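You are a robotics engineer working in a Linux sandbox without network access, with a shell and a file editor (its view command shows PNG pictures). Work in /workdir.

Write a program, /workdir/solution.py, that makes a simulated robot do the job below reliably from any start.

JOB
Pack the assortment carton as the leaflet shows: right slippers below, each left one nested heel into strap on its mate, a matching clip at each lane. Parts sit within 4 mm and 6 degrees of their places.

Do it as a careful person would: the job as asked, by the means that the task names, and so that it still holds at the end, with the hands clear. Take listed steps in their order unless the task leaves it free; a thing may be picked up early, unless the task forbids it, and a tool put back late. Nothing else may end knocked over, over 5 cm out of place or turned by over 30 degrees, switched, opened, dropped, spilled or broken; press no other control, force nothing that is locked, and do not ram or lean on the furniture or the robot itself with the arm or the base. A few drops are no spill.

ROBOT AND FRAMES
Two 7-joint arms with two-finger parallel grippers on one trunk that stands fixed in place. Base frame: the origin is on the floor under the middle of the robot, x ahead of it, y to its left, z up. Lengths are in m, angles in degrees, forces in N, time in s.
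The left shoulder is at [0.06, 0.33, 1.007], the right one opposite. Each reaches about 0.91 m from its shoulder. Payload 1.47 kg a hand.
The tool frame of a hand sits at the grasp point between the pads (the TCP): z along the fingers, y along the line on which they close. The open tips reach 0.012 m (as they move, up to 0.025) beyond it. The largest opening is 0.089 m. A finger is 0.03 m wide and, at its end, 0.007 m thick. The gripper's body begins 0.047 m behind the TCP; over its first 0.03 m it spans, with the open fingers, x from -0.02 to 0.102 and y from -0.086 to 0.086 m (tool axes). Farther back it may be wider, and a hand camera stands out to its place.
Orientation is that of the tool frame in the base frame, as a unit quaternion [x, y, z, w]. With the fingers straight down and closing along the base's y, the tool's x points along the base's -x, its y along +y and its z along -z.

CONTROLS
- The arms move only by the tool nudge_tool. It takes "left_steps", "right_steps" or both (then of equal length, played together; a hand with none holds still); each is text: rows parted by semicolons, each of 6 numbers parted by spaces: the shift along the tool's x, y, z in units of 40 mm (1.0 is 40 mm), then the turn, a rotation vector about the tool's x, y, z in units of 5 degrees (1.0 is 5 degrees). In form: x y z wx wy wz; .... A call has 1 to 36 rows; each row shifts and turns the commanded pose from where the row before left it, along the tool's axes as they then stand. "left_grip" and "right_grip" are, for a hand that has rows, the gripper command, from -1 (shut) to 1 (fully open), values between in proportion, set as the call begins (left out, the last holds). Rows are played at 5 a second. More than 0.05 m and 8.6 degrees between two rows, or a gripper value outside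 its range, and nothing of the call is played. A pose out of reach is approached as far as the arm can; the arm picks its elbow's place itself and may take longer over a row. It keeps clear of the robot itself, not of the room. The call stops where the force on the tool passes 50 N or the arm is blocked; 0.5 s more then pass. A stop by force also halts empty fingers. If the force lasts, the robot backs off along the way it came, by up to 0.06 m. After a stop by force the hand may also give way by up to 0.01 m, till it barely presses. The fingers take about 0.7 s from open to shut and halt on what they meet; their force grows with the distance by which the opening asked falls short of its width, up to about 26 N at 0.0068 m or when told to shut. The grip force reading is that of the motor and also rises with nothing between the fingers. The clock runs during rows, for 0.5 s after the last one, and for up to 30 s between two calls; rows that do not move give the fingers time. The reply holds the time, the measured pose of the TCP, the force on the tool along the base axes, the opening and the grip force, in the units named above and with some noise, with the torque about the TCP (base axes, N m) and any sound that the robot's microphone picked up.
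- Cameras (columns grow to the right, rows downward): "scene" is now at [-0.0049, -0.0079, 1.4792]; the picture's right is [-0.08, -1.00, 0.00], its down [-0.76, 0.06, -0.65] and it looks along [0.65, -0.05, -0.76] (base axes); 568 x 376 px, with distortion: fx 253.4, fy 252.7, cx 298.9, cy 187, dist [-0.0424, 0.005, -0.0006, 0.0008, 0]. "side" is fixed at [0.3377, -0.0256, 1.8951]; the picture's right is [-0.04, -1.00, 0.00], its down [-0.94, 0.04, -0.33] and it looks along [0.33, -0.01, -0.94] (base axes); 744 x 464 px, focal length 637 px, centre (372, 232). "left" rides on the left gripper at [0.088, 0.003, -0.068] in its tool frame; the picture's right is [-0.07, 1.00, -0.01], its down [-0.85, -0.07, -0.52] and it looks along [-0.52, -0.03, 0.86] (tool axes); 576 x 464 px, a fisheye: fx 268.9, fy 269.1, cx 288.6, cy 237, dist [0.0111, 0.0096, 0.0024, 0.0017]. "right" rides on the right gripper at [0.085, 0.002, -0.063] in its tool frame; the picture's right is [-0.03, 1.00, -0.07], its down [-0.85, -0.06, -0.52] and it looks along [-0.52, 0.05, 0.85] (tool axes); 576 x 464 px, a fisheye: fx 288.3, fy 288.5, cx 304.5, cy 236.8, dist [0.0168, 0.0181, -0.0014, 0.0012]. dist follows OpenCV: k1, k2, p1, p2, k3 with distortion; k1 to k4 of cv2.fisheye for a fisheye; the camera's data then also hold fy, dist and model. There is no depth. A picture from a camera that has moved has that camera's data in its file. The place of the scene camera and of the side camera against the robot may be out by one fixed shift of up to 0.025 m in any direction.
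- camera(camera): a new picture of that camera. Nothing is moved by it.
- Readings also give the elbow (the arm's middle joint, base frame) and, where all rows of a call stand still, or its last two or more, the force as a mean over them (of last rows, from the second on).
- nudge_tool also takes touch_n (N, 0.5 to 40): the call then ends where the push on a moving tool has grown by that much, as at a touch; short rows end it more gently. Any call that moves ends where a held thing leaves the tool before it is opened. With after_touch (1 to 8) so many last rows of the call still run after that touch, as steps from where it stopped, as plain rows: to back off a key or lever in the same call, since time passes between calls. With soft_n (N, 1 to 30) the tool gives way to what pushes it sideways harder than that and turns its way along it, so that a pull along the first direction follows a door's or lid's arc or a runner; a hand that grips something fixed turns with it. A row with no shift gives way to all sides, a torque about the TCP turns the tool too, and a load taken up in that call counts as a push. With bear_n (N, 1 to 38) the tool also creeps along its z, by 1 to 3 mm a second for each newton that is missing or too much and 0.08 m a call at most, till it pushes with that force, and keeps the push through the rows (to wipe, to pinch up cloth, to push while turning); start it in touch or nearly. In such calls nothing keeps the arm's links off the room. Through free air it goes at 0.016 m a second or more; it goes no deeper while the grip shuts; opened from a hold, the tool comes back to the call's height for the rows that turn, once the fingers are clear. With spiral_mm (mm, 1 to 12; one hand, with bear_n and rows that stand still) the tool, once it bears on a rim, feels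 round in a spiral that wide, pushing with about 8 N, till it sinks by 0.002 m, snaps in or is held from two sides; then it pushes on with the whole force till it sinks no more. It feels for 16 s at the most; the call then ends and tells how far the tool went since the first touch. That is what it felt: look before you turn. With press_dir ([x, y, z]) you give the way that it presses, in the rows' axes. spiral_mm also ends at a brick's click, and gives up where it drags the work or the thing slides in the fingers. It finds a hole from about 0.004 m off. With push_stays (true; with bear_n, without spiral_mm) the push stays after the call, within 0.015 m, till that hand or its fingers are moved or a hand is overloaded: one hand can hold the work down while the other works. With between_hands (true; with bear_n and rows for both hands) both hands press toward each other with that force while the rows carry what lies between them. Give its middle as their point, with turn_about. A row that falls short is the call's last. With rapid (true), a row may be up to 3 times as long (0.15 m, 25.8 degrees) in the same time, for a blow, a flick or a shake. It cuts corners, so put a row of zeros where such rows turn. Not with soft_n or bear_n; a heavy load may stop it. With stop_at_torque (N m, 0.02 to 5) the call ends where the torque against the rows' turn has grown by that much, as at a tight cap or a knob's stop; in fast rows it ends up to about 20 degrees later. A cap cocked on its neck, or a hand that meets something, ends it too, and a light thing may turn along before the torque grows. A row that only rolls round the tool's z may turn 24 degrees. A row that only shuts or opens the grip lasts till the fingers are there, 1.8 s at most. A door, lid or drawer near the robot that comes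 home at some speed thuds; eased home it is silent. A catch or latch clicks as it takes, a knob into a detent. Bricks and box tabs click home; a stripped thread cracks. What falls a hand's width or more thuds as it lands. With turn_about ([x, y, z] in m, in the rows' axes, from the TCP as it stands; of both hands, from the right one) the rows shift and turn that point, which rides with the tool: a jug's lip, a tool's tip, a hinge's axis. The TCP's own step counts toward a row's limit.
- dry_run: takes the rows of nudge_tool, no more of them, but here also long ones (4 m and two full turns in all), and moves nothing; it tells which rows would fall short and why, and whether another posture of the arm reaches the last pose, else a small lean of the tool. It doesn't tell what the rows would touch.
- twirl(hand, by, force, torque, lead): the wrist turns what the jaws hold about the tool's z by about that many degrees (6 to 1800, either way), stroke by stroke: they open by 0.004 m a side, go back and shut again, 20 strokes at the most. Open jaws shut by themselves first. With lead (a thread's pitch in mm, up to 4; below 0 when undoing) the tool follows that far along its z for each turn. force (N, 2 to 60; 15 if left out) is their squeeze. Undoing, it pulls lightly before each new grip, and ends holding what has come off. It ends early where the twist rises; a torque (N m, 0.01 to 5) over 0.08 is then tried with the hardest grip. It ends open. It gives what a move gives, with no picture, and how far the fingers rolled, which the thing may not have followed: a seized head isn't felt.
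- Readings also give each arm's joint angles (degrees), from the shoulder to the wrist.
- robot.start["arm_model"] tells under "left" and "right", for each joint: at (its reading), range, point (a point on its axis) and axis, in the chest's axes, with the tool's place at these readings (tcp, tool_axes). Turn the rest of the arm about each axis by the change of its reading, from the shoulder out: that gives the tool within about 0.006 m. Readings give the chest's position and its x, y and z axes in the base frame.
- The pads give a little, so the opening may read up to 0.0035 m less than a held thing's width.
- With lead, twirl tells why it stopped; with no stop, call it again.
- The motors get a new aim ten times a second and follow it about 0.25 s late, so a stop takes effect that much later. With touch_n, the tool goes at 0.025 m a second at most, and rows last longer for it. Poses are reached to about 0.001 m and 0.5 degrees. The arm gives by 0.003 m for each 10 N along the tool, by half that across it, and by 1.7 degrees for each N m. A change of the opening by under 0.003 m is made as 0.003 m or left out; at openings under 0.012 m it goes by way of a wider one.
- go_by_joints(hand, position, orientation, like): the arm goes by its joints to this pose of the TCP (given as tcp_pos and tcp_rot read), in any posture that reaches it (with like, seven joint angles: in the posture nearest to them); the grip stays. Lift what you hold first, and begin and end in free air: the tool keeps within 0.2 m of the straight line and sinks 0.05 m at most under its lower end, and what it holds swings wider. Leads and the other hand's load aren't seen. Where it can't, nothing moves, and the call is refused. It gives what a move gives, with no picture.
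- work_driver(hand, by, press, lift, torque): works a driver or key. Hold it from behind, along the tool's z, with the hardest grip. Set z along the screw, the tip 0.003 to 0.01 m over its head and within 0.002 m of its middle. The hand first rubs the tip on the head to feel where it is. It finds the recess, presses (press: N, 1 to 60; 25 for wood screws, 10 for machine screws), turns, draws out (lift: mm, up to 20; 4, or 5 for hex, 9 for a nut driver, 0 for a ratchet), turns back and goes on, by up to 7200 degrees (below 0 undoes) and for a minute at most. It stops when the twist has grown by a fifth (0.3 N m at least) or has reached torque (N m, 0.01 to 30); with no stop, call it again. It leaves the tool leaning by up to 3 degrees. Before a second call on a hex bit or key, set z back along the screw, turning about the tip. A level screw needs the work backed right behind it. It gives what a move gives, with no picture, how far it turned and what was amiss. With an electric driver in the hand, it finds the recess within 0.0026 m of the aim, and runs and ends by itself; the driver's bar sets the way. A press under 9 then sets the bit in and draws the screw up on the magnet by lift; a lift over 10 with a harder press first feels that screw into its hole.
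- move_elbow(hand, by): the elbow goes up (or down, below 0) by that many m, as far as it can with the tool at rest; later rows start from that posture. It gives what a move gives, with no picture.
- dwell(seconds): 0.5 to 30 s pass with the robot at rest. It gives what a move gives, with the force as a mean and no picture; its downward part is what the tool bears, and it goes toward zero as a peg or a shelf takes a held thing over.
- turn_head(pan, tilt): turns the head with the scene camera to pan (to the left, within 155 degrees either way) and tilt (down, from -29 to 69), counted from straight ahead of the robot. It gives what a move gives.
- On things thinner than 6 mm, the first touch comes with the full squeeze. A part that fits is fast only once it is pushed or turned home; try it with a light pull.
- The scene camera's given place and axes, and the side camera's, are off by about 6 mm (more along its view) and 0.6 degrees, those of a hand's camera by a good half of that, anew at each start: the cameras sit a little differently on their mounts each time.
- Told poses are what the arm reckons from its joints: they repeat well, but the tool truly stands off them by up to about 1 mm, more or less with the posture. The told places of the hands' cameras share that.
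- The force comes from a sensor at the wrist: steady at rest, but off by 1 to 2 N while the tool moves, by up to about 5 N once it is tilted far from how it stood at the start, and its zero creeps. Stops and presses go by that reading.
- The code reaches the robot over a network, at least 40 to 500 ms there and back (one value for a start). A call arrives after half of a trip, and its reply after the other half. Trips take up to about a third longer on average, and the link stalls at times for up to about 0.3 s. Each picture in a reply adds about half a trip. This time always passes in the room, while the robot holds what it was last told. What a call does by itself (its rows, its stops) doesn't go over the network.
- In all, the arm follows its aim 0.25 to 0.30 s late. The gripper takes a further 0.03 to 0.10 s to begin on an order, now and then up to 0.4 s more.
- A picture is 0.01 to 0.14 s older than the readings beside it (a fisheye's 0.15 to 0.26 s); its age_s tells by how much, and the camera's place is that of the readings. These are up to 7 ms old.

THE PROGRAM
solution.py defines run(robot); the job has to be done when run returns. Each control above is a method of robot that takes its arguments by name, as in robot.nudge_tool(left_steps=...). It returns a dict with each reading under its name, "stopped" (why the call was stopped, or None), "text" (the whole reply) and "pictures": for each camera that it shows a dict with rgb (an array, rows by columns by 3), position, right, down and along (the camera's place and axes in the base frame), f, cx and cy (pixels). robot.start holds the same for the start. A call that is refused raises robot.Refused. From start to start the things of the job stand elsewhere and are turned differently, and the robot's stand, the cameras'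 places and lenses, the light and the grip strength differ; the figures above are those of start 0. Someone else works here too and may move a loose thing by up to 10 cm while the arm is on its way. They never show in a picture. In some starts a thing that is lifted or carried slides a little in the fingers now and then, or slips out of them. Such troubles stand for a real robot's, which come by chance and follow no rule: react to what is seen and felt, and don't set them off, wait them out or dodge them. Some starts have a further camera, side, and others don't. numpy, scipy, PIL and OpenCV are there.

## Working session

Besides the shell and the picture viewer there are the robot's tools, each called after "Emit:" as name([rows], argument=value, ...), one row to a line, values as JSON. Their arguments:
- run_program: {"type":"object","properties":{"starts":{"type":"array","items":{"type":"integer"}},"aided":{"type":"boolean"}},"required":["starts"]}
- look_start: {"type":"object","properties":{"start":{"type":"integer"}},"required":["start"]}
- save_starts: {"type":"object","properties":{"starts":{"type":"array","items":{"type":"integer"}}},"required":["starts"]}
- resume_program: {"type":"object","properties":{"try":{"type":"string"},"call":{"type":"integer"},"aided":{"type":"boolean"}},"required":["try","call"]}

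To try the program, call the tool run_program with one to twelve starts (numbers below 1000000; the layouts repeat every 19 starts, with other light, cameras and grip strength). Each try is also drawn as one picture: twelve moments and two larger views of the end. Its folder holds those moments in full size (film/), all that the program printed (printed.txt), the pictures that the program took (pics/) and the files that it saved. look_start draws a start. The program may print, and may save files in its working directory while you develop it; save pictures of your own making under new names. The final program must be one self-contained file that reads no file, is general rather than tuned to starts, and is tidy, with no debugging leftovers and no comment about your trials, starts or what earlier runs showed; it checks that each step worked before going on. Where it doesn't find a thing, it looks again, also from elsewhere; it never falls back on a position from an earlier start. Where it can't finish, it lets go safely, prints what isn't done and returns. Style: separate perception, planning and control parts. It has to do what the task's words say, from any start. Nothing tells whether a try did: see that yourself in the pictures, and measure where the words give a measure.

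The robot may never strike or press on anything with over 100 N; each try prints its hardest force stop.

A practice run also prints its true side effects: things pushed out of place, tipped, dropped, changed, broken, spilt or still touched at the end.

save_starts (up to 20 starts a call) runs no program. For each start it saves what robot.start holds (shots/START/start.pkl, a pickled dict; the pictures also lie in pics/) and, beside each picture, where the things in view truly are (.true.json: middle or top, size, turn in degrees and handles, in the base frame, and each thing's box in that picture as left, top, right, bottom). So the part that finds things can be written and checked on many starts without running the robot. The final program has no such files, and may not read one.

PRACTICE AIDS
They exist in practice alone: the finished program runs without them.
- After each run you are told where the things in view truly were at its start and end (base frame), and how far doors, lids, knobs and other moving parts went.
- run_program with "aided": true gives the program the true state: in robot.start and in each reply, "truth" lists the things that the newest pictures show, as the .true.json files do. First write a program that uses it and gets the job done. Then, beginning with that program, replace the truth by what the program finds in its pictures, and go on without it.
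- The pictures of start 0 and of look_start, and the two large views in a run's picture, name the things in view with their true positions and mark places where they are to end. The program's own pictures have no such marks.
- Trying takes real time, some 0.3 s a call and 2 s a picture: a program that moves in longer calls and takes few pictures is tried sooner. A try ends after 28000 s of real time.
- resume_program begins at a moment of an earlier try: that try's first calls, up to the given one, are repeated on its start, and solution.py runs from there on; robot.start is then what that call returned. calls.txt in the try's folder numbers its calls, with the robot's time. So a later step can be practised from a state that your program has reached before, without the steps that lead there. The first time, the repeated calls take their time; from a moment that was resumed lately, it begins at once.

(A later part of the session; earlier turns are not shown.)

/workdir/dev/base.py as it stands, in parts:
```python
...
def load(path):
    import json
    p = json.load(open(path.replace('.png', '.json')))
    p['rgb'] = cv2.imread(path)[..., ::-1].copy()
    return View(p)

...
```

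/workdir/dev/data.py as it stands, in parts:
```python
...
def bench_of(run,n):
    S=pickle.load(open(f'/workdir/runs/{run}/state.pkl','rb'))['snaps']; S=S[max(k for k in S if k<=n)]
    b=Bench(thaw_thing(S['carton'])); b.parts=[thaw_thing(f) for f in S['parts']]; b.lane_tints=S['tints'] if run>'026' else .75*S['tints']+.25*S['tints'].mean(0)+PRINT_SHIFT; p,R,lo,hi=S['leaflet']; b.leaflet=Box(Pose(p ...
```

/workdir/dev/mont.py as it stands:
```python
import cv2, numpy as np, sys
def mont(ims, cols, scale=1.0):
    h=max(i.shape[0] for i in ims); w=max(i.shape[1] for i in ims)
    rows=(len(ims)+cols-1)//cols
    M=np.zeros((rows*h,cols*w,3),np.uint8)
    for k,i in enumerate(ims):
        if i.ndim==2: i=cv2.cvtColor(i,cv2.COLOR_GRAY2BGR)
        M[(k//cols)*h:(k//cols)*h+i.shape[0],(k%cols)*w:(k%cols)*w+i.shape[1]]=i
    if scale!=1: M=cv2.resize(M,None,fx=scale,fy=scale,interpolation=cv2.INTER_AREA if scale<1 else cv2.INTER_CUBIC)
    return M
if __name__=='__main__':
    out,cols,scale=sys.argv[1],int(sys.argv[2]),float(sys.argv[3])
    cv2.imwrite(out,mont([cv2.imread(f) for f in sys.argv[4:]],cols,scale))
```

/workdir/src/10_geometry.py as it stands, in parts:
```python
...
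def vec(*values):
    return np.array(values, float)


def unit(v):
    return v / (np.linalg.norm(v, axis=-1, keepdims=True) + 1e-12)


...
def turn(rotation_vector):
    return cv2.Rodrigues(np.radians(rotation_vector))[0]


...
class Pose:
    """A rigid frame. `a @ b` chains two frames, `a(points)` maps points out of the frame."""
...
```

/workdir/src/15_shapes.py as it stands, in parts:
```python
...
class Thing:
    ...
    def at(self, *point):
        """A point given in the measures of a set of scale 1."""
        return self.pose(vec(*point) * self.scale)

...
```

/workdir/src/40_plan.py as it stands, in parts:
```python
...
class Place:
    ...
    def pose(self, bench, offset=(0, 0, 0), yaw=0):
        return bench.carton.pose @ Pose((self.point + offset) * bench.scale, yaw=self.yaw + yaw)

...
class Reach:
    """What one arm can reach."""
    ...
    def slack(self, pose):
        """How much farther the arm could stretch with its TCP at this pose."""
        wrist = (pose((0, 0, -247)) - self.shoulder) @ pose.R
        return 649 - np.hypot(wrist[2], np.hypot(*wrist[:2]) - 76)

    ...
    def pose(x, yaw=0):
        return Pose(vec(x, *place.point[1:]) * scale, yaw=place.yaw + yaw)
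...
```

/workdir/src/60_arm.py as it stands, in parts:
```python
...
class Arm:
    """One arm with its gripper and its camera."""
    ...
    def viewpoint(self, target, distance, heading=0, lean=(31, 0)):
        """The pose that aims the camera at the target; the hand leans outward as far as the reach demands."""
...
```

```bash
cd /workdir && sed -n 1,260p src/70*
```

```text
class Packer:
    """Does the job, one part after the other, looking before and after each move."""

    def __init__(self, robot):
        self.arms = [Arm(robot, 'right'), Arm(robot, 'left')]
        self.places = packing_list()
        self.bench = None
        self.tries, self.mishaps, self.touch_ups = (collections.Counter() for _ in range(3))
        self.astray = collections.defaultdict(list)  # for each place, the spots at which to search for its part

    # ---- getting about

    @property
    def cruise(self):
        """A height of the TCP at which any load clears the carton."""
        return self.bench.table + 155 if self.bench else 930

    def fly(self, arm, pose, grip=None):
        for other in self.arms:
            if other is not arm:
                self.park(other)
        arm.fly(pose, self.cruise, grip)

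    def park(self, arm):
        if np.linalg.norm(arm.pose.p - arm.rest.p) > 20:
            arm.fly(arm.rest, self.cruise)

    def rise(self, arm, by, **options):
        arm.go(arm.reach.nearest(arm.pose.shifted(Z * by)), **options)

    def nearest_arm(self, point):
        return min(self.arms, key=lambda arm: np.linalg.norm(point - arm.reach.shoulder))

    # ---- looking

    def look_at(self, arm, target, distance, heading=0, lean=(31, 0)):
        self.fly(arm, arm.viewpoint(target, distance, heading, lean), WIDE)
        return arm.look()

    def circle(self, arm, target):
        """Views of the target with the hand turned and leaning in many ways."""
        return [self.look_at(arm, target, distance, heading - 15 * arm.sign, (ahead, aside * arm.sign))
                for heading, ahead, aside, distance in ((80, 15, 0, 290), (40, 25, -20, 260), (0, 50, 0, 280),
                                                        (0, 31, 0, 320), (-40, 25, 15, 260), (-80, 15, 0, 290))]

    def calibrate(self):
        """Finds the carton, and by it how each hand's camera sits on its mount and how it tints the pictures."""
        aims, found = [vec(700, y, 800) for y in (-30, 120, -180)], []
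        for arm in self.arms:
            for aim in aims:
                views = self.circle(arm, aim)
                carton, mount_error = find_carton(views)
                note('found', carton.pose.p, '%.2f %.4f %.2f' % (carton.pose.yaw, carton.scale, carton.match))  #dev
                if carton.match > 0.55:
                    break
            else:
                raise Trouble('the carton was not found')
            found.append((carton, [view.corrected(mount_error) for view in views]))
            aims.insert(0, carton.at(0, 0, CARTON_SIZE[2]))
        *point, yaw, scale = np.mean([np.r_[carton.pose.p, carton.pose.yaw, carton.scale] for carton, _ in found], 0)
        self.bench = Bench(Thing(CARTON, Pose(point, yaw=yaw), scale))
        for arm, (_, views) in zip(self.arms, found):
            carton, views = fit(self.bench.carton, views, MOUNT_ONLY, reaches=(3, 2, 2))
            arm.mount_error = views[0].told.inverse @ views[0].pose
            arm.cast = np.median(tints_of(carton, views, carton.boxes()), 0)

    def read_leaflet(self):
        views = []
        for arm, y, distance in itertools.product(self.arms, (-100, 50, -220), (290, 350)):
            target = self.bench.carton.at(225, y + distance - 320, 85)
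            views.append(self.look_at(arm, target, distance, 0, (55, 0)))
            if self.bench.take_leaflet(views):
                return
        raise Trouble('the leaflet could not be read')

    def survey(self, area, attempt=0):
        """Finds the parts on one side of the carton. Each further attempt looks from elsewhere."""
        arm, middle = self.arms[area > 0], self.bench.carton.pose.p
        dx, dy = ((0, 0), (-50, 50), (50, -40), (0, 110))[attempt % 4]
        views = [self.look_at(arm, middle + (x + dx, area * (y + dy), 0), 310, 0, (lean, 0))
                 for x, y, lean in ((90, 260, 31), (90, 420, 31), (-80, 420, 22), (-80, 260, 22))]
        low, high = sorted((middle[1] + area * 120, middle[1] + area * 620))
        self.bench.take_stock(views, area, (middle[0] - 240, low), (middle[0] + 320, high))
        note('survey', area, *['\n    %s %.2f %s %s' % (name(p), p.match, p.pose.p.round(), versus(p, *views)) for p in self.bench.parts if self.bench.area_of(p) == area])  #dev

    def search(self, place, spot):
        """Looks from three sides for a part that is missing near the spot."""
        arm = self.nearest_arm(spot)
        target = np.r_[spot[:2], self.bench.table + 20]
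        views = [self.look_at(arm, target, 290, 0, lean) for lean in ((14, 0), (38, 16), (38, -16))]
        return self.bench.recover(place, views, target)

    def look_into_carton(self, arm, x, y, aside):
        views = [self.look_at(arm, self.bench.carton.at(x, y, 40), distance, self.bench.carton.pose.yaw, lean)
                 for distance, lean in ((215, (18, aside * arm.sign)), (235, (44, -aside * arm.sign)))]
        self.bench.track_carton(views, 3)
        return views

    def follow(self, part, views, radius=3):
        if not self.bench.track(part, views, radius):
            self.bench.parts.remove(part)
            raise Trouble('the part is not where it should be', part.pose.p)

    # ---- taking and letting go

    def take(self, arm, part, grasp):
        """Closes the fingers on the part, after a last look at it."""
        bench = self.bench
        for _ in range(3):
            before = part.pose
            self.fly(arm, arm.reach.nearest((part.pose @ grasp.local).shifted(Z * 110)), WIDE)
            self.follow(part, [arm.look()])
            if np.linalg.norm(part.pose.p - before.p) < 8:
                break
        hand = part.pose @ grasp.local
        if not arm.reach.covers(hand, 2):
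            raise Trouble('the part is out of reach')
        arm.go(arm.reach.nearest(hand.shifted(way_out(hand) * 65)), grip=grasp.entry, settle=3)
        if arm.feel(hand, 4) > 3.5:
            bench.blocked.append(hand)
            raise Trouble('the fingers met something on their way down')
        if grasp.shut:
            arm.grip(grasp.width)
        arm.grip(grasp.shut)
        note('grip', 'w%.1f/%.0f' % (arm.opening, arm.squeeze), arm.joints.round(), 'twist %.0f slack %.0f' % (arm.reach.twist(hand), arm.reach.slack(hand)))  #dev
        bench.parts.remove(part)
        if not arm.holds(grasp):
            arm.grip(grasp.entry)
            raise Trouble('the fingers did not find the part', part.pose.p)
        lag = arm.pose.inverse(hand.p) * (1, 0, 1)
        arm.load, arm.grasp, arm.taken_at = part.moved(grasp.local.inverse.shifted(lag)), grasp, hand

    def check_load(self, arm):
        """Looks at the load, which may have slid in the fingers, and at the carton below it."""
        view, load = arm.look(), arm.load
        held = load.moved(view.hand @ load.pose)
        found = fit_held(held, view, arm.grasp.width)
        note('load', name(load), 'w%.1f/%.0f m%.2f' % (arm.opening, arm.squeeze, found.match), (found.middle - held.middle) @ held.pose.R, rv(held.pose.R.T @ found.pose.R), 'assumed', versus(held, view), 'seen', versus(found, view), 'own t%.0f' % found.pose.tilt)  #dev
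        if load.shape in SLIPPERS and found.match > SEEN:
            load.pose = view.hand.inverse @ found.pose
        self.bench.parts.append(found)
        self.bench.track_carton([view])
        self.bench.parts.remove(found)

    def hover(self, arm, goal, height):
        """Lifts the load and brings it over its goal, with its underside at this height above the table."""
        self.rise(arm, 70, step=12)
        pose = self.bench.carton.pose @ goal
        hand = (pose @ arm.load.pose.inverse).shifted(Z * (self.bench.table + height - pose.p[2]))
        self.fly(arm, arm.reach.nearest(hand))
        self.check_load(arm)

    def bring(self, arm, pose, force, step=4):
        """Feels the load's way to the pose. Returns how far it stayed short."""
        return arm.feel(arm.reach.eased(pose @ arm.load.pose.inverse), force, step)

    def release(self, arm, pose, opening=None):
        """Lets go of the load, which should then rest at the pose."""
        part, arm.load = arm.load.moved(pose), None
        self.bench.parts.append(part)
        if arm.grasp.shut:
            arm.grip(arm.grasp.width - 3)
        arm.grip(opening or arm.grasp.entry)
        return part

    def withdraw(self, arm, by=65):
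        """Takes the open fingers up and off a part, along their pads."""
        arm.go(arm.reach.nearest(arm.pose.shifted(way_out(arm.pose) * by)), step=12)

    def set_down(self, arm, goal, opening=None):
        """Lowers the load onto its goal and lets go."""
        pose = self.bench.carton.pose @ goal
        above = (arm.pose @ arm.load.pose).p[2] - pose.p[2]
        self.bring(arm, pose.shifted(Z * (above - 8)), 4)
        if self.bring(arm, pose, 4) > (10 if arm.load.shape in SLIPPERS else 35):
            raise Trouble('the part met something on its way down')
        return self.release(arm, pose, opening)

    def put_back(self, arm):
        """Returns the load to where it was taken."""
        self.fly(arm, arm.reach.nearest(arm.taken_at.shifted(Z * 75)))
        arm.feel(arm.taken_at, 5)
        self.release(arm, arm.taken_at @ arm.grasp.local.inverse)
        self.withdraw(arm)

    def shift(self, arm, place, goal):
        """Slides the load a little way over what it rests on, or presses it home."""
        pose, soft = self.bench.carton.pose @ goal, arm.load.shape in SLIPPERS
        self.bring(arm, pose.shifted(Z * (2 if soft else 0)), 6 if soft else 25, 3)
        self.bring(arm, pose.shifted(Z * (1 if soft else -6)), 4 if soft else 35, 2)
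        part = self.release(arm, pose)
        self.withdraw(arm)
        return part

    # ---- the leaflet's steps

    def put_end_piece(self, arm, place, goal):
        """It is as long as the carton is wide, so it goes in askew and is turned square in a loose grip."""
        bench = self.bench
        self.hover(arm, goal, 90)
        part = self.set_down(arm, goal, arm.opening + 4.5)
        square = bench.carton.pose @ Pose(goal.p, yaw=place.yaw)
        arm.feel(square @ arm.grasp.local, 8)
        arm.grip(0)
        arm.grip(arm.grasp.entry)
        part.pose = square
        self.withdraw(arm)
        return part

    def pull_end_piece(self, arm, part, place):
        """Pulls it to the near wall between open fingers, low down so that it stays upright."""
        bench, frame = self.bench, self.bench.carton.pose
        floor, half = FLOOR * bench.scale, END_PIECE_SIZE[1] * bench.scale / 2

        def pulling(x):
            return frame @ at_tips(vec(x + half + 15, 0, floor + 3), hand_rotation(0), 70)
        start = pulling(frame.inverse(part.pose.p)[0] + 8)
        self.fly(arm, arm.reach.nearest(start.shifted(Z * 85)), 70)
        if arm.feel(start, 4) < 4:
            arm.feel(pulling(place.point[0] * bench.scale - 3), 5)
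            part.pose = place.pose(bench)
        arm.go(arm.pose.shifted(frame.R @ X * 8))
        self.rise(arm, 80)

    def push_end_piece(self, arm, part, place):
        """Pushes it to the far wall, low down: most of the way between open fingers, the rest with shut ones."""
        bench, frame = self.bench, self.bench.carton.pose
        floor, half = FLOOR * bench.scale, END_PIECE_SIZE[1] * bench.scale / 2
        now, end = frame.inverse(part.pose.p)[0], place.point[0] * bench.scale

        def pushing(x, lean, opening=0):
            """The upper edge of the lower fingertip, or of both shut tips, touches the piece."""
            edge = vec(x - half, 0, floor + 1.5 + (7 if opening else 14) * sin(lean))
            tips = edge + vec(cos(lean), 0, sin(lean)) * (opening / 2 if opening else -7)
            return frame @ at_tips(tips, hand_rotation(-90 * arm.sign, (lean, 0)), opening)
        lean = next((a for a in range(15, 45, 2) if arm.reach.covers(pushing(end + 4, a))), 45)
        cage = 2 * half * cos(lean) + END_PIECE_SIZE[2] * sin(lean) + 7
        if now < end - 50:
            start = pushing(now - 4, 0 if arm.reach.covers(pushing(now, 0, cage).shifted(Z * 75)) else 10, cage)
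            self.fly(arm, start.shifted(Z * 75), cage)
            if arm.feel(start, 4) > 3:
                raise Trouble('the fingers met something on their way down')
            arm.feel(pushing(now + 15, lean, cage), 5)
            now = end + 2 * half - (cage + 13) * cos(lean) - 3
            arm.feel(pushing(now, lean, cage), 5)
            part.pose = place.pose(bench, ((now - end) / bench.scale, 0, 0))
            arm.go(arm.pose @ Pose(-Z * 55), step=10)
            arm.grip(0)
        else:
            self.fly(arm, pushing(now - 6, lean) @ Pose(-Z * 100), 0)
        arm.feel(pushing(now - 6, lean) @ Pose(-Z * 45), 4)
        if arm.feel(pushing(now - 6, lean), 4) < 3:
            arm.feel(pushing(end + 3, lean), 5)
            part.pose = place.pose(bench)
        arm.go(arm.pose @ Pose(-Z * 30), step=10)
        self.rise(arm, 80)

    def put_divider(self, arm, place, goal):
```

```bash
cd /workdir && sed -n 261,500p src/70*; cat dev/spy.py; cat build resume sm
```

```text
        bench = self.bench
        self.hover(arm, goal, 85)
        for along in (0, 3, -3, 6, -6, 10, -10):
            pose = bench.carton.pose @ goal.shifted(X * along)
            self.bring(arm, pose.shifted(Z * (75 if along == 0 else 62)), 6)
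            if self.bring(arm, pose, 7, 3) < 33:
                break
        else:
            raise Trouble('the divider did not go into its grooves')
        part = self.release(arm, bench.carton.pose @ goal)
        self.withdraw(arm, 50)
        return part

    def put_slipper(self, arm, place, goal):
        self.hover(arm, goal, 88)
        part = self.set_down(arm, goal)
        part.pose = toe_up(part.pose, -goal.tilt)
        self.withdraw(arm)
        return part

    def push_slipper(self, arm, part, place):
        """Pushes a right slipper along its lane by an edge of its strap, with two fingers so that it steers."""
        bench = self.bench
        along, aside, _ = bench.local(part.pose.p) - place.point
        way = 1 if along < -abs(aside) else -1
        goal = place.pose(bench, (0 if abs(along) > abs(aside) else -10, 0, 0))

        def pushing(pose, lean):
            if way > 0:
                tips = vec(-0.7, STRAP_REAR * bench.scale - (15 - (44 * bench.scale - 29) * sin(lean)) / cos(lean), 29)
            else:
                tips = vec(0, STRAP_FRONT, 22) * bench.scale + 15 * vec(0, cos(lean), sin(lean)) + Y * 4 * sin(lean)
            return pose @ at_tips(tips, hand_rotation(90, (0, lean)), 20)
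        run_up = part.pose @ Pose(Y * (-12 if way > 0 else np.clip(7 - along, -8, 3)))
        lean = next((a for a in range(20, 40, 2)
                     if all(arm.reach.covers(pushing(pose, a)) for pose in (run_up, goal))), 40)
        start = pushing(run_up, lean)
        self.fly(arm, arm.reach.nearest(start.shifted(Z * 70)), 20)
        if arm.feel(start, 4) > (4 if way > 0 else 10):
            raise Trouble('the fingers met something on their way down')
        arm.feel(pushing(part.pose, lean), 4)
        if along < -30:
            arm.feel(pushing(goal @ Pose(-Y * 12), lean), 5)
        arm.feel(pushing(goal, lean), 5)
        part.pose = goal
        arm.go(arm.pose.shifted(goal.R @ (vec(0, -12, 0) if way > 0 else vec(0, 3, 3))), step=6)
        self.rise(arm, 70)

    def nest_slipper(self, arm, place, goal):
        """Heel down it passes behind its mate's strap, slides under it and is laid level."""
        def tipped(back, up, angle):
            return toe_up(place.pose(self.bench, (-back, 0, up)), angle)
        self.hover(arm, goal.shifted(-X * 15), 88)
        self.bring(arm, tipped(15, 48, 10), 4)
        for step in ((15, 3, 10), (10, 0, 10), (0, 0, 4), (0, 0.5, 0.5)):
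            if self.bring(arm, tipped(*step), 4, 3) > 4:
                self.bring(arm, tipped(20, 6, 10), 4)
                raise Trouble('the slipper met something on its way in')
        part = self.release(arm, place.pose(self.bench))
        self.withdraw(arm)
        return part

    def put_clip(self, arm, place, goal):
        bench = self.bench
        self.hover(arm, goal, 100)
        for across in (0, 1.5, -1.5, 3, -3):
            pose = bench.carton.pose @ goal.shifted(X * across)
            self.bring(arm, pose.shifted(Z * 30), 6)
            if self.bring(arm, pose.shifted(-Z * 4), 16, 2) < 16:
                break
        else:
            raise Trouble('the clip did not go over the wall')
        part = self.release(arm, bench.carton.pose @ goal)
        self.withdraw(arm, 50)
        return part

    # ---- the job

    def part_for(self, place):
        """The part for this place: of those that are in no other place, the one nearest to it."""
        bench = self.bench
        free = [part for part in bench.parts if place.takes(part)
                and not any(other.holds(bench, part, ROUGHLY) for other in self.places if other is not place)]
        return min(free, key=lambda part: place.error(bench, part)[0], default=None)

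    def options(self, place, part):
        """Carries for the part, each with the way to end it, in the order of preference."""
        bench, arms = self.bench, self.arms
        if place.holds(bench, part, ROUGHLY) or part.shape is RIGHT_SLIPPER and in_line(bench, part, place):
            grasps = grasps_for(part, pitches=(13, 9, 5, 0))
            yield best_carry(bench, arms, part, grasps, seats(bench, part, place), 0, limit=90), self.shift
        yield direct_carry(bench, arms, part, place), {
            END_PIECE: self.put_end_piece, DIVIDER: self.put_divider, RIGHT_SLIPPER: self.put_slipper,
            LEFT_SLIPPER: self.nest_slipper, CLIP: self.put_clip}[part.shape]
        if part.shape in SLIPPERS:
            yield staging_carry(bench, arms, part, place), self.put_slipper
            if bench.area_of(part):
                yield dragging_carry(bench, self.nearest_arm(part.pose.p), part), self.shift

    def advance(self, place, part):
        """Does the next thing that brings the part to its place, and looks at the outcome."""
        bench = self.bench
        arm = self.nearest_arm(place.pose(bench).p)
        if wants_push(bench, part, place):
            push_end_piece = self.push_end_piece if place.point[0] > 0 else self.pull_end_piece
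            (push_end_piece if part.shape is END_PIECE else self.push_slipper)(arm, part, place)
        else:
            carry, put = next((option for option in self.options(place, part) if option[0]), (None, None))
            if not carry:
                bench.parts.remove(part)
                raise Trouble('no hand can take the part', part.pose.p)
            arm = carry.arm
            note('carry', arm.side, put.__name__, 'lean', carry.grasp.lean, 'w%.0f gcost %.0f cost %.0f' % (carry.grasp.width, carry.grasp.cost, carry.cost), carry.goal.p.round(), round(carry.goal.yaw), 't%.0f' % carry.goal.tilt)  #dev
            self.take(arm, part, carry.grasp)
            part = put(arm, place, carry.goal)
        if not bench.area_of(part):
            self.check(arm, place, part)

    def check(self, arm, place, part):
        """Looks at a part in the carton, and at its mate, which it may have moved."""
        bench = self.bench
        x, y, _ = bench.local(part.pose.p)
        views = self.look_into_carton(arm, 0.5 * x, y, 16 * (part.shape is DIVIDER))
        for mate in bench.parts:
            if {mate.shape, part.shape} == set(SLIPPERS) and mate.lane == part.lane and not bench.area_of(mate):
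                bench.track(part, views, 5)
                bench.track(mate, views, 5)
                note('mate', bench.local(mate.pose.p) - place.point * (-1, 1, 1), '%.1f' % wrap(mate.pose.yaw - place.pose(bench).yaw, 180))  #dev
        self.follow(part, views, 5)
        note('at', bench.local(part.pose.p) - place.point, '%.1f' % wrap(part.pose.yaw - place.pose(bench).yaw, part.shape.period))  #dev

    def inspect(self):
        """Looks over everything in the carton. What is not seen where it should be counts as missing."""
        bench = self.bench
        for arm in self.arms:
            views = self.look_into_carton(arm, -30, arm.sign * LANE_PITCH, 12)
            for part in bench.parts[:]:
                if not bench.area_of(part) and arm.sign * bench.local(part.pose.p)[1] > -10 * arm.sign:
                    if not bench.track(part, views):
                        bench.parts.remove(part)

    def free_hands(self):
        """Gets both hands empty and up."""
        for arm in self.arms:
            for _ in range(3):
                try:
                    if arm.load:
                        self.put_back(arm)
                    elif arm.pose.p[2] < self.cruise - 30:
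                        self.withdraw(arm)
                    break
                except Trouble as trouble:
                    note('TROUBLE again', trouble)  #dev
                    continue

    def work_on(self, place):
        for arm in self.arms:
            if abs(arm.joints[2]) > 50:
                self.park(arm)
                arm.unwind()
        part = self.part_for(place)
        if self.astray[place]:
            if self.search(place, self.astray[place].pop(0)):
                self.astray[place].clear()
        elif part:
            self.touch_ups[place] += place.holds(self.bench, part, ROUGHLY)
            self.advance(place, part)
        else:
            self.mishaps[place] += 1
            if not self.search(place, self.bench.carton.pose.p):
                for area in (-1, 1):
                    self.survey(area, self.tries[place])

    def done(self, place):
        """Whether the place is filled. The more often it has been touched up, the less neatness will do."""
        tolerances = (NEATLY, WELL_ENOUGH, WELL_ENOUGH, AS_ASKED, AS_ASKED, AS_ASKED, ROUGHLY)
        if not place.filled(self.bench, tolerances[min(self.touch_ups[place], len(tolerances) - 1)]):
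            return False
        self.touch_ups[place] = max(self.touch_ups[place], 1)
        return True

    def next_place(self):
        """A place of the first unfinished step. One that keeps failing gives way to the others of its step."""
        unfilled = [place for place in self.places if not self.done(place)]
        step = [place for place in unfilled if place.shape is unfilled[0].shape]
        place = min(step, key=lambda place: self.mishaps[place] // 3, default=None)
        if place and (self.tries[place] >= 24 or self.mishaps[place] >= 8):
            raise Trouble(f'the {place.name} could not be brought into its place')
        return place

    def fill_places(self):
        while place := self.next_place():
            note('==', place.name); snapshot(self)  #dev
            self.tries[place] += 1
            try:
                self.work_on(place)
            except Trouble as trouble:
                note('TROUBLE', trouble)  #dev
                self.mishaps[place] += 1
                self.astray[place] = list(trouble.spots)
                self.free_hands()

    def pack(self):
        for arm in self.arms:
            arm.unwind()
        self.calibrate()
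        self.read_leaflet()
        self.survey(-1)
        self.survey(1)
        self.pack_all()

    def pack_all(self):
        for _ in range(3):
            self.fill_places()
            note('== inspect'); snapshot(self)  #dev
            self.inspect()
            if not self.next_place():
                break

    def leave(self):
        """Takes the hands clear of the work and tells what is not done."""
        self.free_hands()
        for arm in self.arms:
            with contextlib.suppress(Trouble):
                self.park(arm)
        undone = [place.name for place in self.places if not (self.bench and place.filled(self.bench, AS_ASKED))]
        print(f'Not in place: {", ".join(undone)}.' if undone else 'The carton is packed.')


def run(robot):
    robot = Spy(robot)  #dev
    packer = Packer(robot)
    try:
        packer.pack()
    except Trouble as trouble:
        print(f'Stopped: {trouble}.')
    packer.leave()
    verdict(packer)  #dev

import pickle, time
np.set_printoptions(suppress=True, linewidth=200, precision=1)
LOG = open('log.txt', 'w'); STATE = dict(n=0, t=0, t0=time.time())
def note(*a):
    s = ' '.join(str(x) for x in a); print('%d|%.0f' % (STATE['n'], STATE['t']), '\n   '.join(' '.join(l.split()) for l in s.split('\n')).replace('[ ', '['), file=LOG, flush=True)
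def rv(R): return Rotation.from_matrix(R).as_rotvec(degrees=True)
KEYS = {END_PIECE: 'piece', DIVIDER: 'divider', RIGHT_SLIPPER: 'right-foot', LEFT_SLIPPER: 'left-foot', CLIP: 'clip'}
COL = ['pink', 'green', 'blue', 'white']
def name(t): return KEYS.get(t.shape, '?').replace('-foot', '') + ('' if t.lane is None else '-' + COL[t.lane])
def true_of(f, T):
    c = [t for t in T if KEYS.get(f.shape, '?') in t['name'] and (f.lane is None or COL[f.lane] in t['name'])]
    return min(c, key=lambda t: np.linalg.norm(vec(*t['centre'])*1e3 - f.middle), default=None)
def versus(f, *views):
    t = true_of(f, [t for v in views for t in getattr(v, 'truth', None) or []])
    if t is None: return '-'
    return 'T%s y%.1f t%d' % ((vec(*t['centre'])*1e3 - f.middle) @ f.pose.R, wrap(t['yaw'] - f.pose.yaw, f.shape.period), t['tilt'])
def heard(arm, r):
    arm.text = r['text']
    extra = {k: v for k, v in r.items() if not k.startswith(('left', 'right', 'chest', 'head', 'truth', 'pictures', 'text', 'time', 'stop'))}
    if r['stopped'] and 'as much' not in r['stopped']: note('STOP', r['stopped'][:70], 'w%.1f' % arm.opening, arm.force, np.round(r[arm.side + '_joint angles']))
    if extra: note('EXTRA', str(extra)[:150])
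    odd = [l for l in r['text'].split('\n') if l.strip() and not l.startswith(('left_', 'right_', 'chest', 'head', 'time_s')) and l != r['stopped'] and 'joints allow' not in l and 'as much as' not in l and 'left the tool' not in l]
    if odd: note('TEXT', ' / '.join(odd)[:300], arm.joints.round())
class Spy:
    def __init__(s, robot): s.r = robot; s.Refused = robot.Refused; s.start = robot.start
    def __getattr__(s, k):
        def call(**kw):
            STATE['n'] += 1; r = getattr(s.r, k)(**kw); STATE['t'] = r.get('time_s', STATE['t'])
            if k == 'camera': s.last = r
            return r
        return call
VIEWS = None
def keep(arm, view):
    global VIEWS
    r = arm.robot.last; view.truth, view.number = r.get('truth'), STATE['n']; VIEWS = VIEWS or open('views.pkl', 'wb')
    p = dict(r['pictures'][arm.side]); p['rgb'] = cv2.imencode('.jpg', np.asarray(p['rgb'], np.uint8), [cv2.IMWRITE_JPEG_QUALITY, 93, cv2.IMWRITE_JPEG_SAMPLING_FACTOR, cv2.IMWRITE_JPEG_SAMPLING_FACTOR_444])[1]
    pickle.dump((STATE['n'], p, view.hand.p, view.hand.R, view.opening, arm.mount_error.p, arm.mount_error.R, view.cast, view.truth, arm.load and freeze(arm.load)), VIEWS); VIEWS.flush()
def thaw_thing(f):
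    t = Thing({v: k for k, v in KEYS.items()}.get(f[0], CARTON), Pose(f[1], f[2]), f[3], f[4]); t.lane = f[5]; return t
def freeze(t): return (KEYS.get(t.shape), t.pose.p, t.pose.R, t.scale, t.match, t.lane)
def snapshot(P):
    b = P.bench
    STATE.setdefault('snaps', {})[STATE['n']] = dict(carton=freeze(b.carton), parts=[freeze(t) for t in b.parts], tints=b.lane_tints, leaflet=(b.leaflet.pose.p, b.leaflet.pose.R, b.leaflet.low, b.leaflet.high),
        arms={a.side: (a.mount.p, a.mount.R, a.mount_error.p, a.mount_error.R, a.cast) for a in P.arms})
    pickle.dump(STATE, open('state.pkl', 'wb'))
def verdict(P):
    if not P.bench or not P.bench.leaflet: return
    b = P.bench; snapshot(P)
    if not any(a.load for a in P.arms):
        for a in P.arms: P.park(a)
    T = P.arms[0].robot.camera(camera='scene').get('truth'); worst = 0; out = []
    for place in P.places:
        f = Thing(place.shape, place.pose(b), b.scale); f.lane = place.lane; part = P.part_for(place); t = true_of(f, T or [])
        if t:
            e = (vec(*t['centre'])*1e3 - f.at(0, -1.0*(place.shape in SLIPPERS), f.shape.size[2]/2)) @ b.carton.pose.R; a = np.hypot(wrap(t['yaw'] - f.pose.yaw, f.shape.period), t['tilt']); d = np.linalg.norm(e)
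        elif part: (d, a), e = place.error(b, part), 'own'
        else: d, a, e = 99, 99, 'lost'
        worst = max(worst, d/4, a/6); out.append('\n%s %s d%.1f a%.1f%s' % (name(f), e, d, a, ' BAD' if d > 4 or a > 6 else ''))
    note('VERDICT', 'OK' if worst < 1 else 'FAIL', '%.2f' % worst, 'real %.0fs' % (time.time() - STATE['t0']), *out)
#!/bin/bash
# ./build dev | final
cd /workdir
if [ "$1" = final ]; then cat src/*.py | grep -v '#dev$' > solution.py; else cat src/*.py dev/spy.py $2 > solution.py; fi
python -m py_compile solution.py && wc -l solution.py
#!/bin/bash
# ./resume runs/013_start17 172 [extra.py]  -> solution.py that goes on from that snapshot (extra may redefine test(P))
cd /workdir
python - "$1" "$2" > /tmp/res.py <<'PY'
import pickle, sys, base64
S = pickle.load(open(sys.argv[1] + '/state.pkl', 'rb'))['snaps']; n = int(sys.argv[2])
k = max(k for k in S if k <= n)
if sys.argv[1] < 'runs/026': t = S[k]['tints']; S[k]['tints'] = .75*t + .25*t.mean(0) + (-.03, .04)
print('import base64\nSNAP = pickle.loads(base64.b64decode(%r)); STATE["n"] = %d' % (base64.b64encode(pickle.dumps(S[k])), n))
PY
./build dev "/tmp/res.py dev/thaw.py $3"
#!/usr/bin/env python
"""short summary of the latest batch (or of batch N [start ...])"""
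import glob, sys, re
ds = sorted(glob.glob('/workdir/runs/*')); n = sys.argv[1] if len(sys.argv) > 1 else ds[-1].split('/')[-1][:3]
for d in sorted((d for d in ds if d.split('/')[-1].startswith(n.zfill(3))), key=lambda d: int(d.split('start')[1])):
    if sys.argv[2:] and d.split('start')[1] not in sys.argv[2:]: continue
    try: L = open(d + '/log.txt').read().split('\n')
    except Exception: continue
    bad = []; out = []; step = last = v = ''; slides = 0
    for l in L:
        l = ' '.join(l.split()); w = l.split()
        if '==' in l: step = ''.join(x[:1] for x in w[2:] if x not in ('of', 'lane', 'slipper')).upper()
        m = re.search(r'assumed T\[([^\]]*)\] y(\S+) t(\d+)', l)
        slides += bool(m and (max(abs(float(x)) for x in m[1].split()) > 3.5 or int(m[3]) > 12 or abs(float(m[2])) > 4))
        if 'BAD' in l: bad.append(w[0] + ' ' + ' '.join(w[-3:-1]))
        elif 'VERDICT' in l: v = l.replace('VERDICT ', '')
        elif any(k in l for k in ('TROUBLE', 'STOP', 'Error', 'NOTE', 'TEXT', 'MISS')) and 'left the tool' not in l and 'heard' not in l:
            t = w[1] if w[1] in ('TEXT', 'MISS') else re.sub(r'stopped in row \d+ \(\w+ hand\): |TROUBLE |the |something |has ', '', l.split(' ', 1)[1])[:22]
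            if step + t != last: out.append('%s %s %s' % (l.split('|')[0], step, t))
            else: out[-1] += '+'
            last = step + t
    print('#', d.split('start')[1], v, 'slides', slides, '|', '; '.join(out[:14]), '| BAD ' + '; '.join(bad[:3]) + ' (%d)' % len(bad) if bad else '')
```

```bash
cd /workdir && python - <<'E'
import pickle
s=pickle.load(open('shots/0/start.pkl','rb'))
m=s['arm_model']
print(type(m), m.keys())
for k,v in m['left'].items(): print(k, v)
E
cat dev/thaw.py dev/data.py dev/cases.py; cat ed.py; ls runs | tail -8
```

```text
<class 'dict'> dict_keys(['left', 'right'])
at [71.56, -28.64, -39.8, 115.77, -17.91, 87.16, -143.71]
range [[-175.0, 175.0], [-116.0, 118.0], [-175.0, 175.0], [-3.0, 181.0], [-175.0, 175.0], [-95.0, 178.0], [-175.0, 175.0]]
point [[0.06, 0.33, 0.0], [0.06, 0.33, 0.0], [0.0156, 0.4632, 0.2572], [0.0587, 0.4403, 0.2765], [0.3514, 0.2547, 0.3331], [0.3514, 0.2547, 0.3331], [0.4126, 0.2097, 0.236]]
axis [[0.0, 0.0, -1.0], [0.9487, 0.3162, 0.0], [0.1516, -0.4547, -0.8777], [0.5513, 0.7759, -0.3068], [-0.8048, 0.5915, 0.0499], [0.5922, 0.8058, 0.0003], [0.0, -0.0004, 1.0]]
slides [False, False, False, False, False, False, False]
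tcp [0.4126, 0.2098, 0.0862]
tool_axes [[-1.0, 0.0004, 0.0], [0.0004, 1.0, 0.0004], [0.0, 0.0004, -1.0]]
def test(P):
    P.pack_all()
def run(robot):
    robot = Spy(robot); P = Packer(robot)
    b = P.bench = Bench(thaw_thing(SNAP['carton'])); b.parts = [thaw_thing(f) for f in SNAP['parts']]; b.lane_tints = SNAP['tints']
    p, R, lo, hi = SNAP['leaflet']; b.leaflet = Box(Pose(p, R), lo, hi)
    for a in P.arms:
        mp, mR, ep, eR, a.cast = SNAP['arms'][a.side]; a.mount, a.mount_error = Pose(mp, mR), Pose(ep, eR)
    try: test(P)
    except Trouble as t: note('STOPPED', t)
    verdict(P)
import sys,pickle,glob,json; sys.path.insert(0,'/workdir/dev')
from mont import mont
for f in sorted(glob.glob('/workdir/src/*.py')): exec(compile(open(f).read(),f,'exec'))
from lay import things
np.set_printoptions(suppress=True,linewidth=200,precision=2)
STARTS=[2,11,18,1,12,14,17]
def data(n):
    D=pickle.load(open(f'/workdir/runs/012_start{n}/data.pkl','rb'))
    return {k:[View(p,Pose(a,b),w) for p,a,b,w in v] for k,v in D.items()}
def bgr(v,g=0.8): return np.ascontiguousarray((255*(np.clip(v.image,0,255)[...,::-1]/255)**g).astype(np.uint8))
def save(ims,cols,scale=1,name='a'): cv2.imwrite(f'/workdir/v/{name}.png',mont(ims,cols,scale))
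def draw(im,v,t,col=(0,0,255),screens=(),k=1):
    P,_,_=t.shape.edges(t.pose.inverse(v.pose.p)/t.scale); P=t.pose(P*t.scale); P=P[v.shows(P,screens)]
    for q in v.project(P): cv2.circle(im,tuple((((q+.5)*k-.5)*16).astype(int)),8,col,-1,cv2.LINE_AA,4)
def rv(R): return Rotation.from_matrix(R).as_rotvec(degrees=True)
def cal(n):
    C=pickle.load(open('/workdir/dev/cal.pkl','rb')); D=data(n)
    return {s:Thing(CARTON,Pose(*C[n,s][:2]),C[n,s][2]) for s in ('left','right') if (n,s) in C},{k:[v.corrected(Pose(*C[n,k[0]][3:])) for v in V] for k,V in D.items() if (n,k[0]) in C}
def crop(v,ts,c=None,r=150,k=2,screens=(),g=.8):
    im=cv2.resize(bgr(v,g),None,fx=k,fy=k,interpolation=cv2.INTER_CUBIC)
    for t in ts: draw(im,v,t,k=k,screens=screens)
    q=v.project(ts[0].at(0,0,ts[0].shape.size[2]*.7) if c is None else c)*k
    return cv2.getRectSubPix(im,(int(2*r*k),int(2*r*k)),tuple(np.round(q)+.5))
NAMES={END_PIECE:'piece',DIVIDER:'divider',RIGHT_SLIPPER:'right-foot',LEFT_SLIPPER:'left-foot',CLIP:'clip'}
def judge(f,T):
    key='slipper' if 'foot' in NAMES[f.shape] else NAMES[f.shape]; c=f.at(0,0,f.shape.size[2]/2)
    t=min([t for t in T if key in t['name']],key=lambda t:np.linalg.norm(vec(*t['centre'])*1e3-c),default=None)
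    if t is None or np.linalg.norm(vec(*t['centre'])*1e3-c)>25: return None,'?%.2f(%d,%d)'%(f.match,c[0],c[1])
    e=(c-vec(*t['centre'])*1e3)@f.pose.R
    return t,'%.2f[%.1f %.1f %.1f|%.1f]%s'%(f.match,*e,wrap(f.pose.yaw-t['yaw'],f.shape.period),'' if NAMES[f.shape] in t['name'] else 'FOOT')
exec(open('/workdir/dev/spy.py').read().replace("open('log.txt', 'w')","sys.stdout"))

def views_of(run):
    f=open(glob.glob(f'/workdir/runs/{run}/views.pkl')[0],'rb'); V={}
    while True:
        try: n,p,a,b,w,c,d,cast,truth,load=pickle.load(f)
        except Exception: return V
        p['rgb']=cv2.imdecode(p['rgb'],1); v=View(p,Pose(a,b),w); v.cast,v.truth,v.number,v.load=cast,truth,n,load and thaw_thing(load); V[n]=v.corrected(Pose(c,d))
def bench_of(run,n):
    S=pickle.load(open(f'/workdir/runs/{run}/state.pkl','rb'))['snaps']; S=S[max(k for k in S if k<=n)]
    b=Bench(thaw_thing(S['carton'])); b.parts=[thaw_thing(f) for f in S['parts']]; b.lane_tints=S['tints'] if run>'026' else .75*S['tints']+.25*S['tints'].mean(0)+PRINT_SHIFT; p,R,lo,hi=S['leaflet']; b.leaflet=Box(Pose(p,R),lo,hi); return b
"""lists the searches made in runs, with the true state of the part"""
import sys,re; sys.path.insert(0,'/workdir/dev')
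from data import *
def cases(pattern):
    for d in sorted(glob.glob('/workdir/runs/'+pattern)):
        run=d.split('/')[-1]; V=None; seen=set()
        for l in open(d+'/log.txt'):
            m=re.match(r'(\d+)\|\d+ (== (.*)|recover)',l)
            if m and m[3]: place=next((p for p in packing_list() if p.name==m[3].strip()),None)
            elif m:
                V=V or views_of(run); n=int(m[1]); vs=[V[k] for k in sorted(V) if k<=n][-3:]
                f=Thing(place.shape,Pose(vs[0].pose((0,-29,290))),1); f.lane=place.lane; t=true_of(f,[t for v in vs for t in v.truth or []])
                key=(place.name,t and tuple(np.round(t['centre'],2)))
                if key not in seen: seen.add(key); yield run,n,place,vs,f.pose.p,t
if __name__=='__main__':
    for run,n,place,vs,spot,t in cases(sys.argv[1]): print(run[:3],run[9:],n,place.name[:5],place.lane,spot[:2].round(),t and (np.round(vec(*t['centre'])*1e3-spot),t['tilt']))
import glob
def sub(old, new, count=1):
    hits = [p for p in sorted(glob.glob('/workdir/src/*.py')) + ['/workdir/dev/spy.py', '/workdir/dev/thaw.py'] if old in open(p).read()]
    assert len(hits) == 1, (hits, old[:80])
    s = open(hits[0]).read(); assert count == 0 or s.count(old) == count, (s.count(old), old[:80])
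    open(hits[0], 'w').write(s.replace(old, new))
def between(start, end, new):
    """replaces from `start` up to (not including) `end`"""
    hits = [p for p in sorted(glob.glob('/workdir/src/*.py')) + ['/workdir/dev/spy.py'] if start in open(p).read()]
    assert len(hits) == 1, (hits, start[:80])
    s = open(hits[0]).read(); assert s.count(start) == 1, start; a = s.index(start); b = s.index(end, a + len(start)) if end else len(s)
    open(hits[0], 'w').write(s[:a] + new + s[b:])
023_start107
023_start108
023_start111
024_start103
024_start104
024_start107
024_start111
025_start107
```

```bash
cd /workdir && grep -h -B1 MISS runs/02[2-5]*/log.txt | cut -c1-330 | head -30; python - <<'E'
import pickle
s=pickle.load(open('shots/0/start.pkl','rb'))
m=s['arm_model']
for k,v in m['right'].items(): print(k, v)
E
sed -n 1,6p runs/024_start103/calls.txt | cut -c1-200
```

```text
33|67 found [683.6 6.3 734.4] 3.01 1.0018 0.86
34|80 MISS None [4.2 0.6 -0.9] [0. 13. -23. 98. 6. 70. -5.]
--
350|977 TROUBLE the fingers did not find the part
351|979 MISS None [-3. -0.8 7.6] [15. 41. 22. 80. -20. 59. -39.]
--
804|2246 TROUBLE the fingers did not find the part
805|2248 MISS None [-1.3 -1.6 9.6] [2. 17. 11. 115. -8. 42. -62.]
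--
130|349 felt [1. 0.6 -6.8] [-0.1 -0.2 0. ] 0 False
132|353 MISS None [-1. -0.4 8. ] [34. 36. 7. 83. -5. 61. -46.]
--
542|1190 felt [1.2 0.6 -4.7] [-0.2 -0.6 -0.1] 0 False
544|1194 MISS None [-2. 0.4 5.8] [-24. 24. 48. 116. -7. 41. -60.]
--
244|512 felt [-13.5 -2.4 3.5] [-0.3 -1.9 -0.1] 0 False
246|516 MISS None [12.7 1.2 -4.3] [34. 47. -3. 72. -10. 44. 35.]
--
300|624 TROUBLE the part has slipped out of the fingers
301|627 MISS None [-1.6 -7.1 2.4] [40. 45. -20. 61. 23. 72. 18.]
--
274|577 carry right put_slipper lean 0 gcost 0 cost 0 [-21. -38. 4.] -90
275|583 MISS None [-3.5 -1.9 1.9] [102. -24. -112. 99. -24. 73. 16.]
--
139|315 carry right put_divider lean 20 gcost 0 cost 0 [0. -74. 4.] 180
140|320 MISS None [-3.9 -0.5 -1.9] [9. 13. -33. 99. 7. 70. -6.]
--
436|1024 == left slipper of lane 4
437|1029 MISS None [2.9 0.5 2.8] [34. 25. -66. 97. 24. 74. -18.]
--
at [66.35, -15.94, -37.16, 121.16, -10.08, 72.03, -146.56]
range [[-175.0, 175.0], [-116.0, 118.0], [-175.0, 175.0], [-3.0, 181.0], [-175.0, 175.0], [-95.0, 178.0], [-175.0, 175.0]]
point [[0.06, -0.33, 0.0], [0.06, -0.33, 0.0], [0.0277, -0.4037, 0.2817], [0.0729, -0.3796, 0.2932], [0.3719, -0.1985, 0.2595], [0.3719, -0.1985, 0.2595], [0.4352, -0.1568, 0.1624]]
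axis [[0.0, 0.0, 1.0], [-0.916, 0.4012, 0.0], [-0.1102, -0.2516, 0.9615], [-0.497, 0.8517, 0.1659], [0.7936, 0.5235, -0.3102], [-0.5508, 0.8347, -0.0004], [-0.0012, -0.0013, -1.0]]
slides [False, False, False, False, False, False, False]
tcp [0.435, -0.157, 0.0126]
tool_axes [[-1.0, 0.0003, 0.0012], [0.0003, 1.0, -0.0013], [-0.0012, -0.0013, -1.0]]
1 1.2 s dwell
2 1.7 s camera
3 3.3 s dwell
4 3.7 s camera
5 7.6 s go_by_joints
6 8.9 s dwell
```

```bash
cd /workdir && grep -h -E "TEXT|STOP" runs/02[0-5]*/log.txt | grep -v -E "left the tool|heard|thud" | sed -E 's/^[0-9]+\|[0-9]+ //' | cut -c1-360 | awk '{k=substr($0,1,25) $(NF-1); if(!(k in s)){s[k]=1; print}}' | head -24
```

```text
TEXT right hand out of reach, approached as far as the arm can: row 1 (row 1: the arm can't take that pose from this posture; short by 0.0 m and 3.0 degrees) [25. 34. -10. 110. -60. 10. 81.]
TEXT right hand out of reach, approached as far as the arm can: row 1 (row 1: the arm can't take that pose from this posture; short by 0.0 m and 3.0 degrees) [20. 34. -3. 109. -45. 15. 64.]
TEXT right hand out of reach, approached as far as the arm can: row 1 (row 1: the arm can't take that pose from this posture; short by 0.0 m and 3.0 degrees) [26. 34. -12. 110. -59. 9. 80.]
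TEXT left hand out of reach, approached as far as the arm can: row 2 (row 2: the arm is stretched; short by 0.004 m and 2.0 degrees) [14. 71. 14. 23. 5. 93. -71.]
TEXT left hand out of reach, approached as far as the arm can: row 1 (row 1: the arm is stretched; short by 0.003 m and 2.0 degrees) [14. 72. 14. 21. 5. 94. -71.]
TEXT right hand out of reach, approached as far as the arm can: row 3 (row 3: the arm is stretched; short by 0.004 m and 1.0 degrees) [16. 69. -10. 25. 12. 98. 103.]
TEXT right hand out of reach, approached as far as the arm can: row 5 (row 5: the arm is stretched; short by 0.004 m and 1.0 degrees) [19. 68. -4. 27. 2. 97. 108.]
TEXT right hand out of reach, approached as far as the arm can: row 3 (row 3: the arm is stretched; short by 0.004 m and 1.0 degrees) [19. 71. -4. 23. 2. 99. 108.]
TEXT right hand out of reach, approached as far as the arm can: row 3 (row 3: the arm is stretched; short by 0.005 m and 1.0 degrees) [19. 76. -5. 16. 2. 101. 108.]
TEXT left hand out of reach, approached as far as the arm can: row 9 (row 9: the arm is stretched; short by 0.004 m and 0.0 degrees) [40. 72. 0. 23. -2. 84. 133.]
TEXT left hand out of reach, approached as far as the arm can: row 6 (row 6: the arm is stretched; short by 0.004 m and 0.0 degrees) [40. 73. 1. 24. -2. 82. 133.]
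TEXT left hand out of reach, approached as far as the arm can: row 2 (row 2: the arm is stretched; short by 0.003 m and 0.0 degrees) [40. 73. 1. 23. -2. 83. 133.]
TEXT left hand out of reach, approached as far as the arm can: row 3 (row 3: the arm is stretched; short by 0.004 m and 0.0 degrees) [40. 73. -0. 24. -1. 81. 134.]
TEXT left hand out of reach, approached as far as the arm can: row 3 (row 3: the arm is stretched; short by 0.004 m and 0.0 degrees) [42. 76. 1. 20. 0. 80. 130.]
TEXT left hand out of reach, approached as far as the arm can: row 3 (row 3: the arm is stretched; short by 0.004 m and 0.0 degrees) [41. 75. 1. 22. 0. 79. 130.]
TEXT left hand out of reach, approached as far as the arm can: row 2 (row 2: the arm is stretched; short by 0.004 m and 0.0 degrees) [41. 75. 1. 22. 0. 78. 129.]
TEXT left hand out of reach, approached as far as the arm can: row 5 (row 5: joint 6 at its end (1 is at the shoulder); short by 0.006 m and 2.0 degrees) [11. 71. -53. 28. -124. -93. 146.]
TEXT left hand out of reach, approached as far as the arm can: row 8 (row 8: joint 6, 7 at its end (1 is at the shoulder); short by 0.012 m and 2.0 degrees) [-16. 56. -17. 31. -165. -94. 174.]
TEXT left hand out of reach, approached as far as the arm can: row 5 (row 5: joint 6 at its end (1 is at the shoulder); short by 0.01 m and 3.0 degrees) [7. 69. -34. 26. -141. -91. 150.]
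TEXT left hand out of reach, approached as far as the arm can: row 8 (row 8: joint 6, 7 at its end (1 is at the shoulder); short by 0.012 m and 2.0 degrees) [-16. 57. -20. 29. -162. -95. 173.]
TEXT left hand out of reach, approached as far as the arm can: row 2 (row 2: joint 6 at its end (1 is at the shoulder); short by 0.026 m and 2.0 degrees) [-12. 61. -22. 24. -159. -92. 174.]
TEXT left hand out of reach, approached as far as the arm can: row 1 (row 1: joint 6 at its end (1 is at the shoulder); short by 0.006 m and 0.0 degrees) [-8. 60. -24. 26. -158. -88. 174.]
TEXT left hand out of reach, approached as far as the arm can: row 1 (row 1: joint 6 at its end (1 is at the shoulder); short by 0.009 m and 1.0 degrees) [-3. 62. -40. 26. -144. -85. 172.]
TEXT right hand out of reach, approached as far as the arm can: row 1 (row 1: the arm can't take that pose from this posture; short by 0.022 m and 6.0 degrees) [27. -1. -2. 144. 14. -5. 10.]
```

```bash
cd /workdir && cat > dev/t8.py <<'E'
import sys; sys.path.insert(0,'/workdir/dev')
from data import *
def bend(r,pose):
    d=pose((0,0,-247))-r.shoulder; z=pose.R[:,2]
    W=d-76*unit(d-z*(d@z))
    for _ in range(4):
        n=min(np.linalg.norm(W),648.9); A=np.degrees(np.arccos(np.clip((351**2+n*n-298**2)/(702*n),-1,1)))
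        ax=unit(np.cross(Z,W)); f=turn(ax*(A+12.8))@unit(W); W=d-76*unit(f-z*(f@z))
    return round(n),round(np.degrees(np.arccos(f@z))),round(np.degrees(np.arctan2(np.cross(f,z)@ax,f@z)))
S=pickle.load(open('runs/024_start103/state.pkl','rb'))['snaps']; S=S[min(S)]; b=bench_of('024_start103',999)
for side in ('right','left'):
    a=Arm.__new__(Arm); a.sign=1 if side=='left' else -1; a.reach=Reach(a.sign); a.mount=Pose(*S['arms'][side][:2])
    def f(*x): p=a.viewpoint(*x); return (round(a.reach.slack(p)),)+bend(a.reach,p)
    print(side,'circle',[f(vec(700,-30,800),d,h-15*a.sign,(x,y*a.sign)) for h,x,y,d in ((80, 15, 0, 290), (40, 25, -20, 260), (0, 50, 0, 280),(0, 31, 0, 320), (-40, 25, 15, 260), (-80, 15, 0, 290))])
    print('leaf',[f(b.carton.at(225,-100+d-320,85),d,0,(55,0)) for d in (290,350)])
    print('into',[f(b.carton.at(x,y*a.sign,40),235,0,(44,-s*a.sign)) for x in (-70,16) for y in (0,110) for s in (0,16)])
    print('survey',[f(b.carton.pose.p+(x,a.sign*y,0),310,0,(l,0)) for x,y,l in ((90, 260, 31), (90, 420, 31), (-80, 420, 22), (-80, 260, 22))])
    print('search',[f(vec(x,a.sign*250,756),290,0,l) for x in (500,600) for l in ((14,0),(38,16),(38,-16))])
E
python dev/t8.py; grep -n "grip w" runs/024_start103/log.txt | cut -c1-70 | awk '{print $1,$8,$9}' | tr '\n' ';'
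```

```text
right circle [(48, 601, 65, 64), (177, 475, 25, 23), (264, 428, 25, 5), (146, 506, 40, 38), (90, 563, 59, 55), (99, 550, 56, 56)]
leaf [(182, 572, 13, 12), (189, 546, 14, 13)]
into [(340, 370, 18, 1), (376, 385, 7, -3), (401, 360, 10, 2), (414, 348, 9, -4), (269, 445, 15, 4), (296, 467, 3, 3), (319, 446, 10, 6), (327, 427, 9, 0)]
survey [(181, 469, 20, 20), (146, 506, 27, 25), (231, 420, 34, 33), (272, 377, 29, 29)]
search [(303, 346, 42, 42), (491, 195, 15, 9), (435, 240, 38, 22), (214, 435, 43, 43), (397, 309, 14, 6), (358, 322, 30, 14)]
left circle [(69, 580, 61, 61), (191, 460, 20, 19), (239, 445, 30, 7), (132, 521, 44, 40), (35, 616, 70, 67), (25, 625, 71, 70)]
leaf [(20, 638, 35, 10), (26, 629, 43, 29)]
into [(228, 450, 33, 12), (290, 439, 14, -1), (306, 391, 24, 3), (352, 409, 8, -2), (166, 506, 30, 13), (219, 520, 12, 7), (233, 459, 21, 5), (271, 490, 6, 4)]
survey [(183, 469, 21, 20), (202, 447, 17, 17), (293, 356, 28, 28), (269, 381, 31, 30)]
search [(318, 331, 43, 43), (449, 225, 40, 24), (509, 174, 15, 10), (231, 418, 43, 43), (374, 306, 31, 14), (416, 294, 13, 5)]
27:61|161 7. 28.;44:98|254 -0. 49.;57:127|329 -23. 24.;68:145|371 -18. 38.;77:161|409 -27. 29.;86:178|449 -123. -76.;97:192|484 -144. -71.;109:206|524 -16. 26.;119:227|572 -18. 65.;133:256|640 -11. 63.;162:290|720 -140. -72.;171:306|763 19. 45.;185:338|841 -25. 27.;194:357|887 20. 46.;210:393|972 -18. 42.;223:416|1028 33. 58.;236:440|1088 -9. 34.;247:458|1130 -5. 59.;259:480|1185 -25. 28.;272:502|1236 -3. 50.;283:518|1277 -4. 64.;299:558|1384 -19. 36.;309:574|1427 -17. 45.;319:587|1457 -4. 43.;
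```

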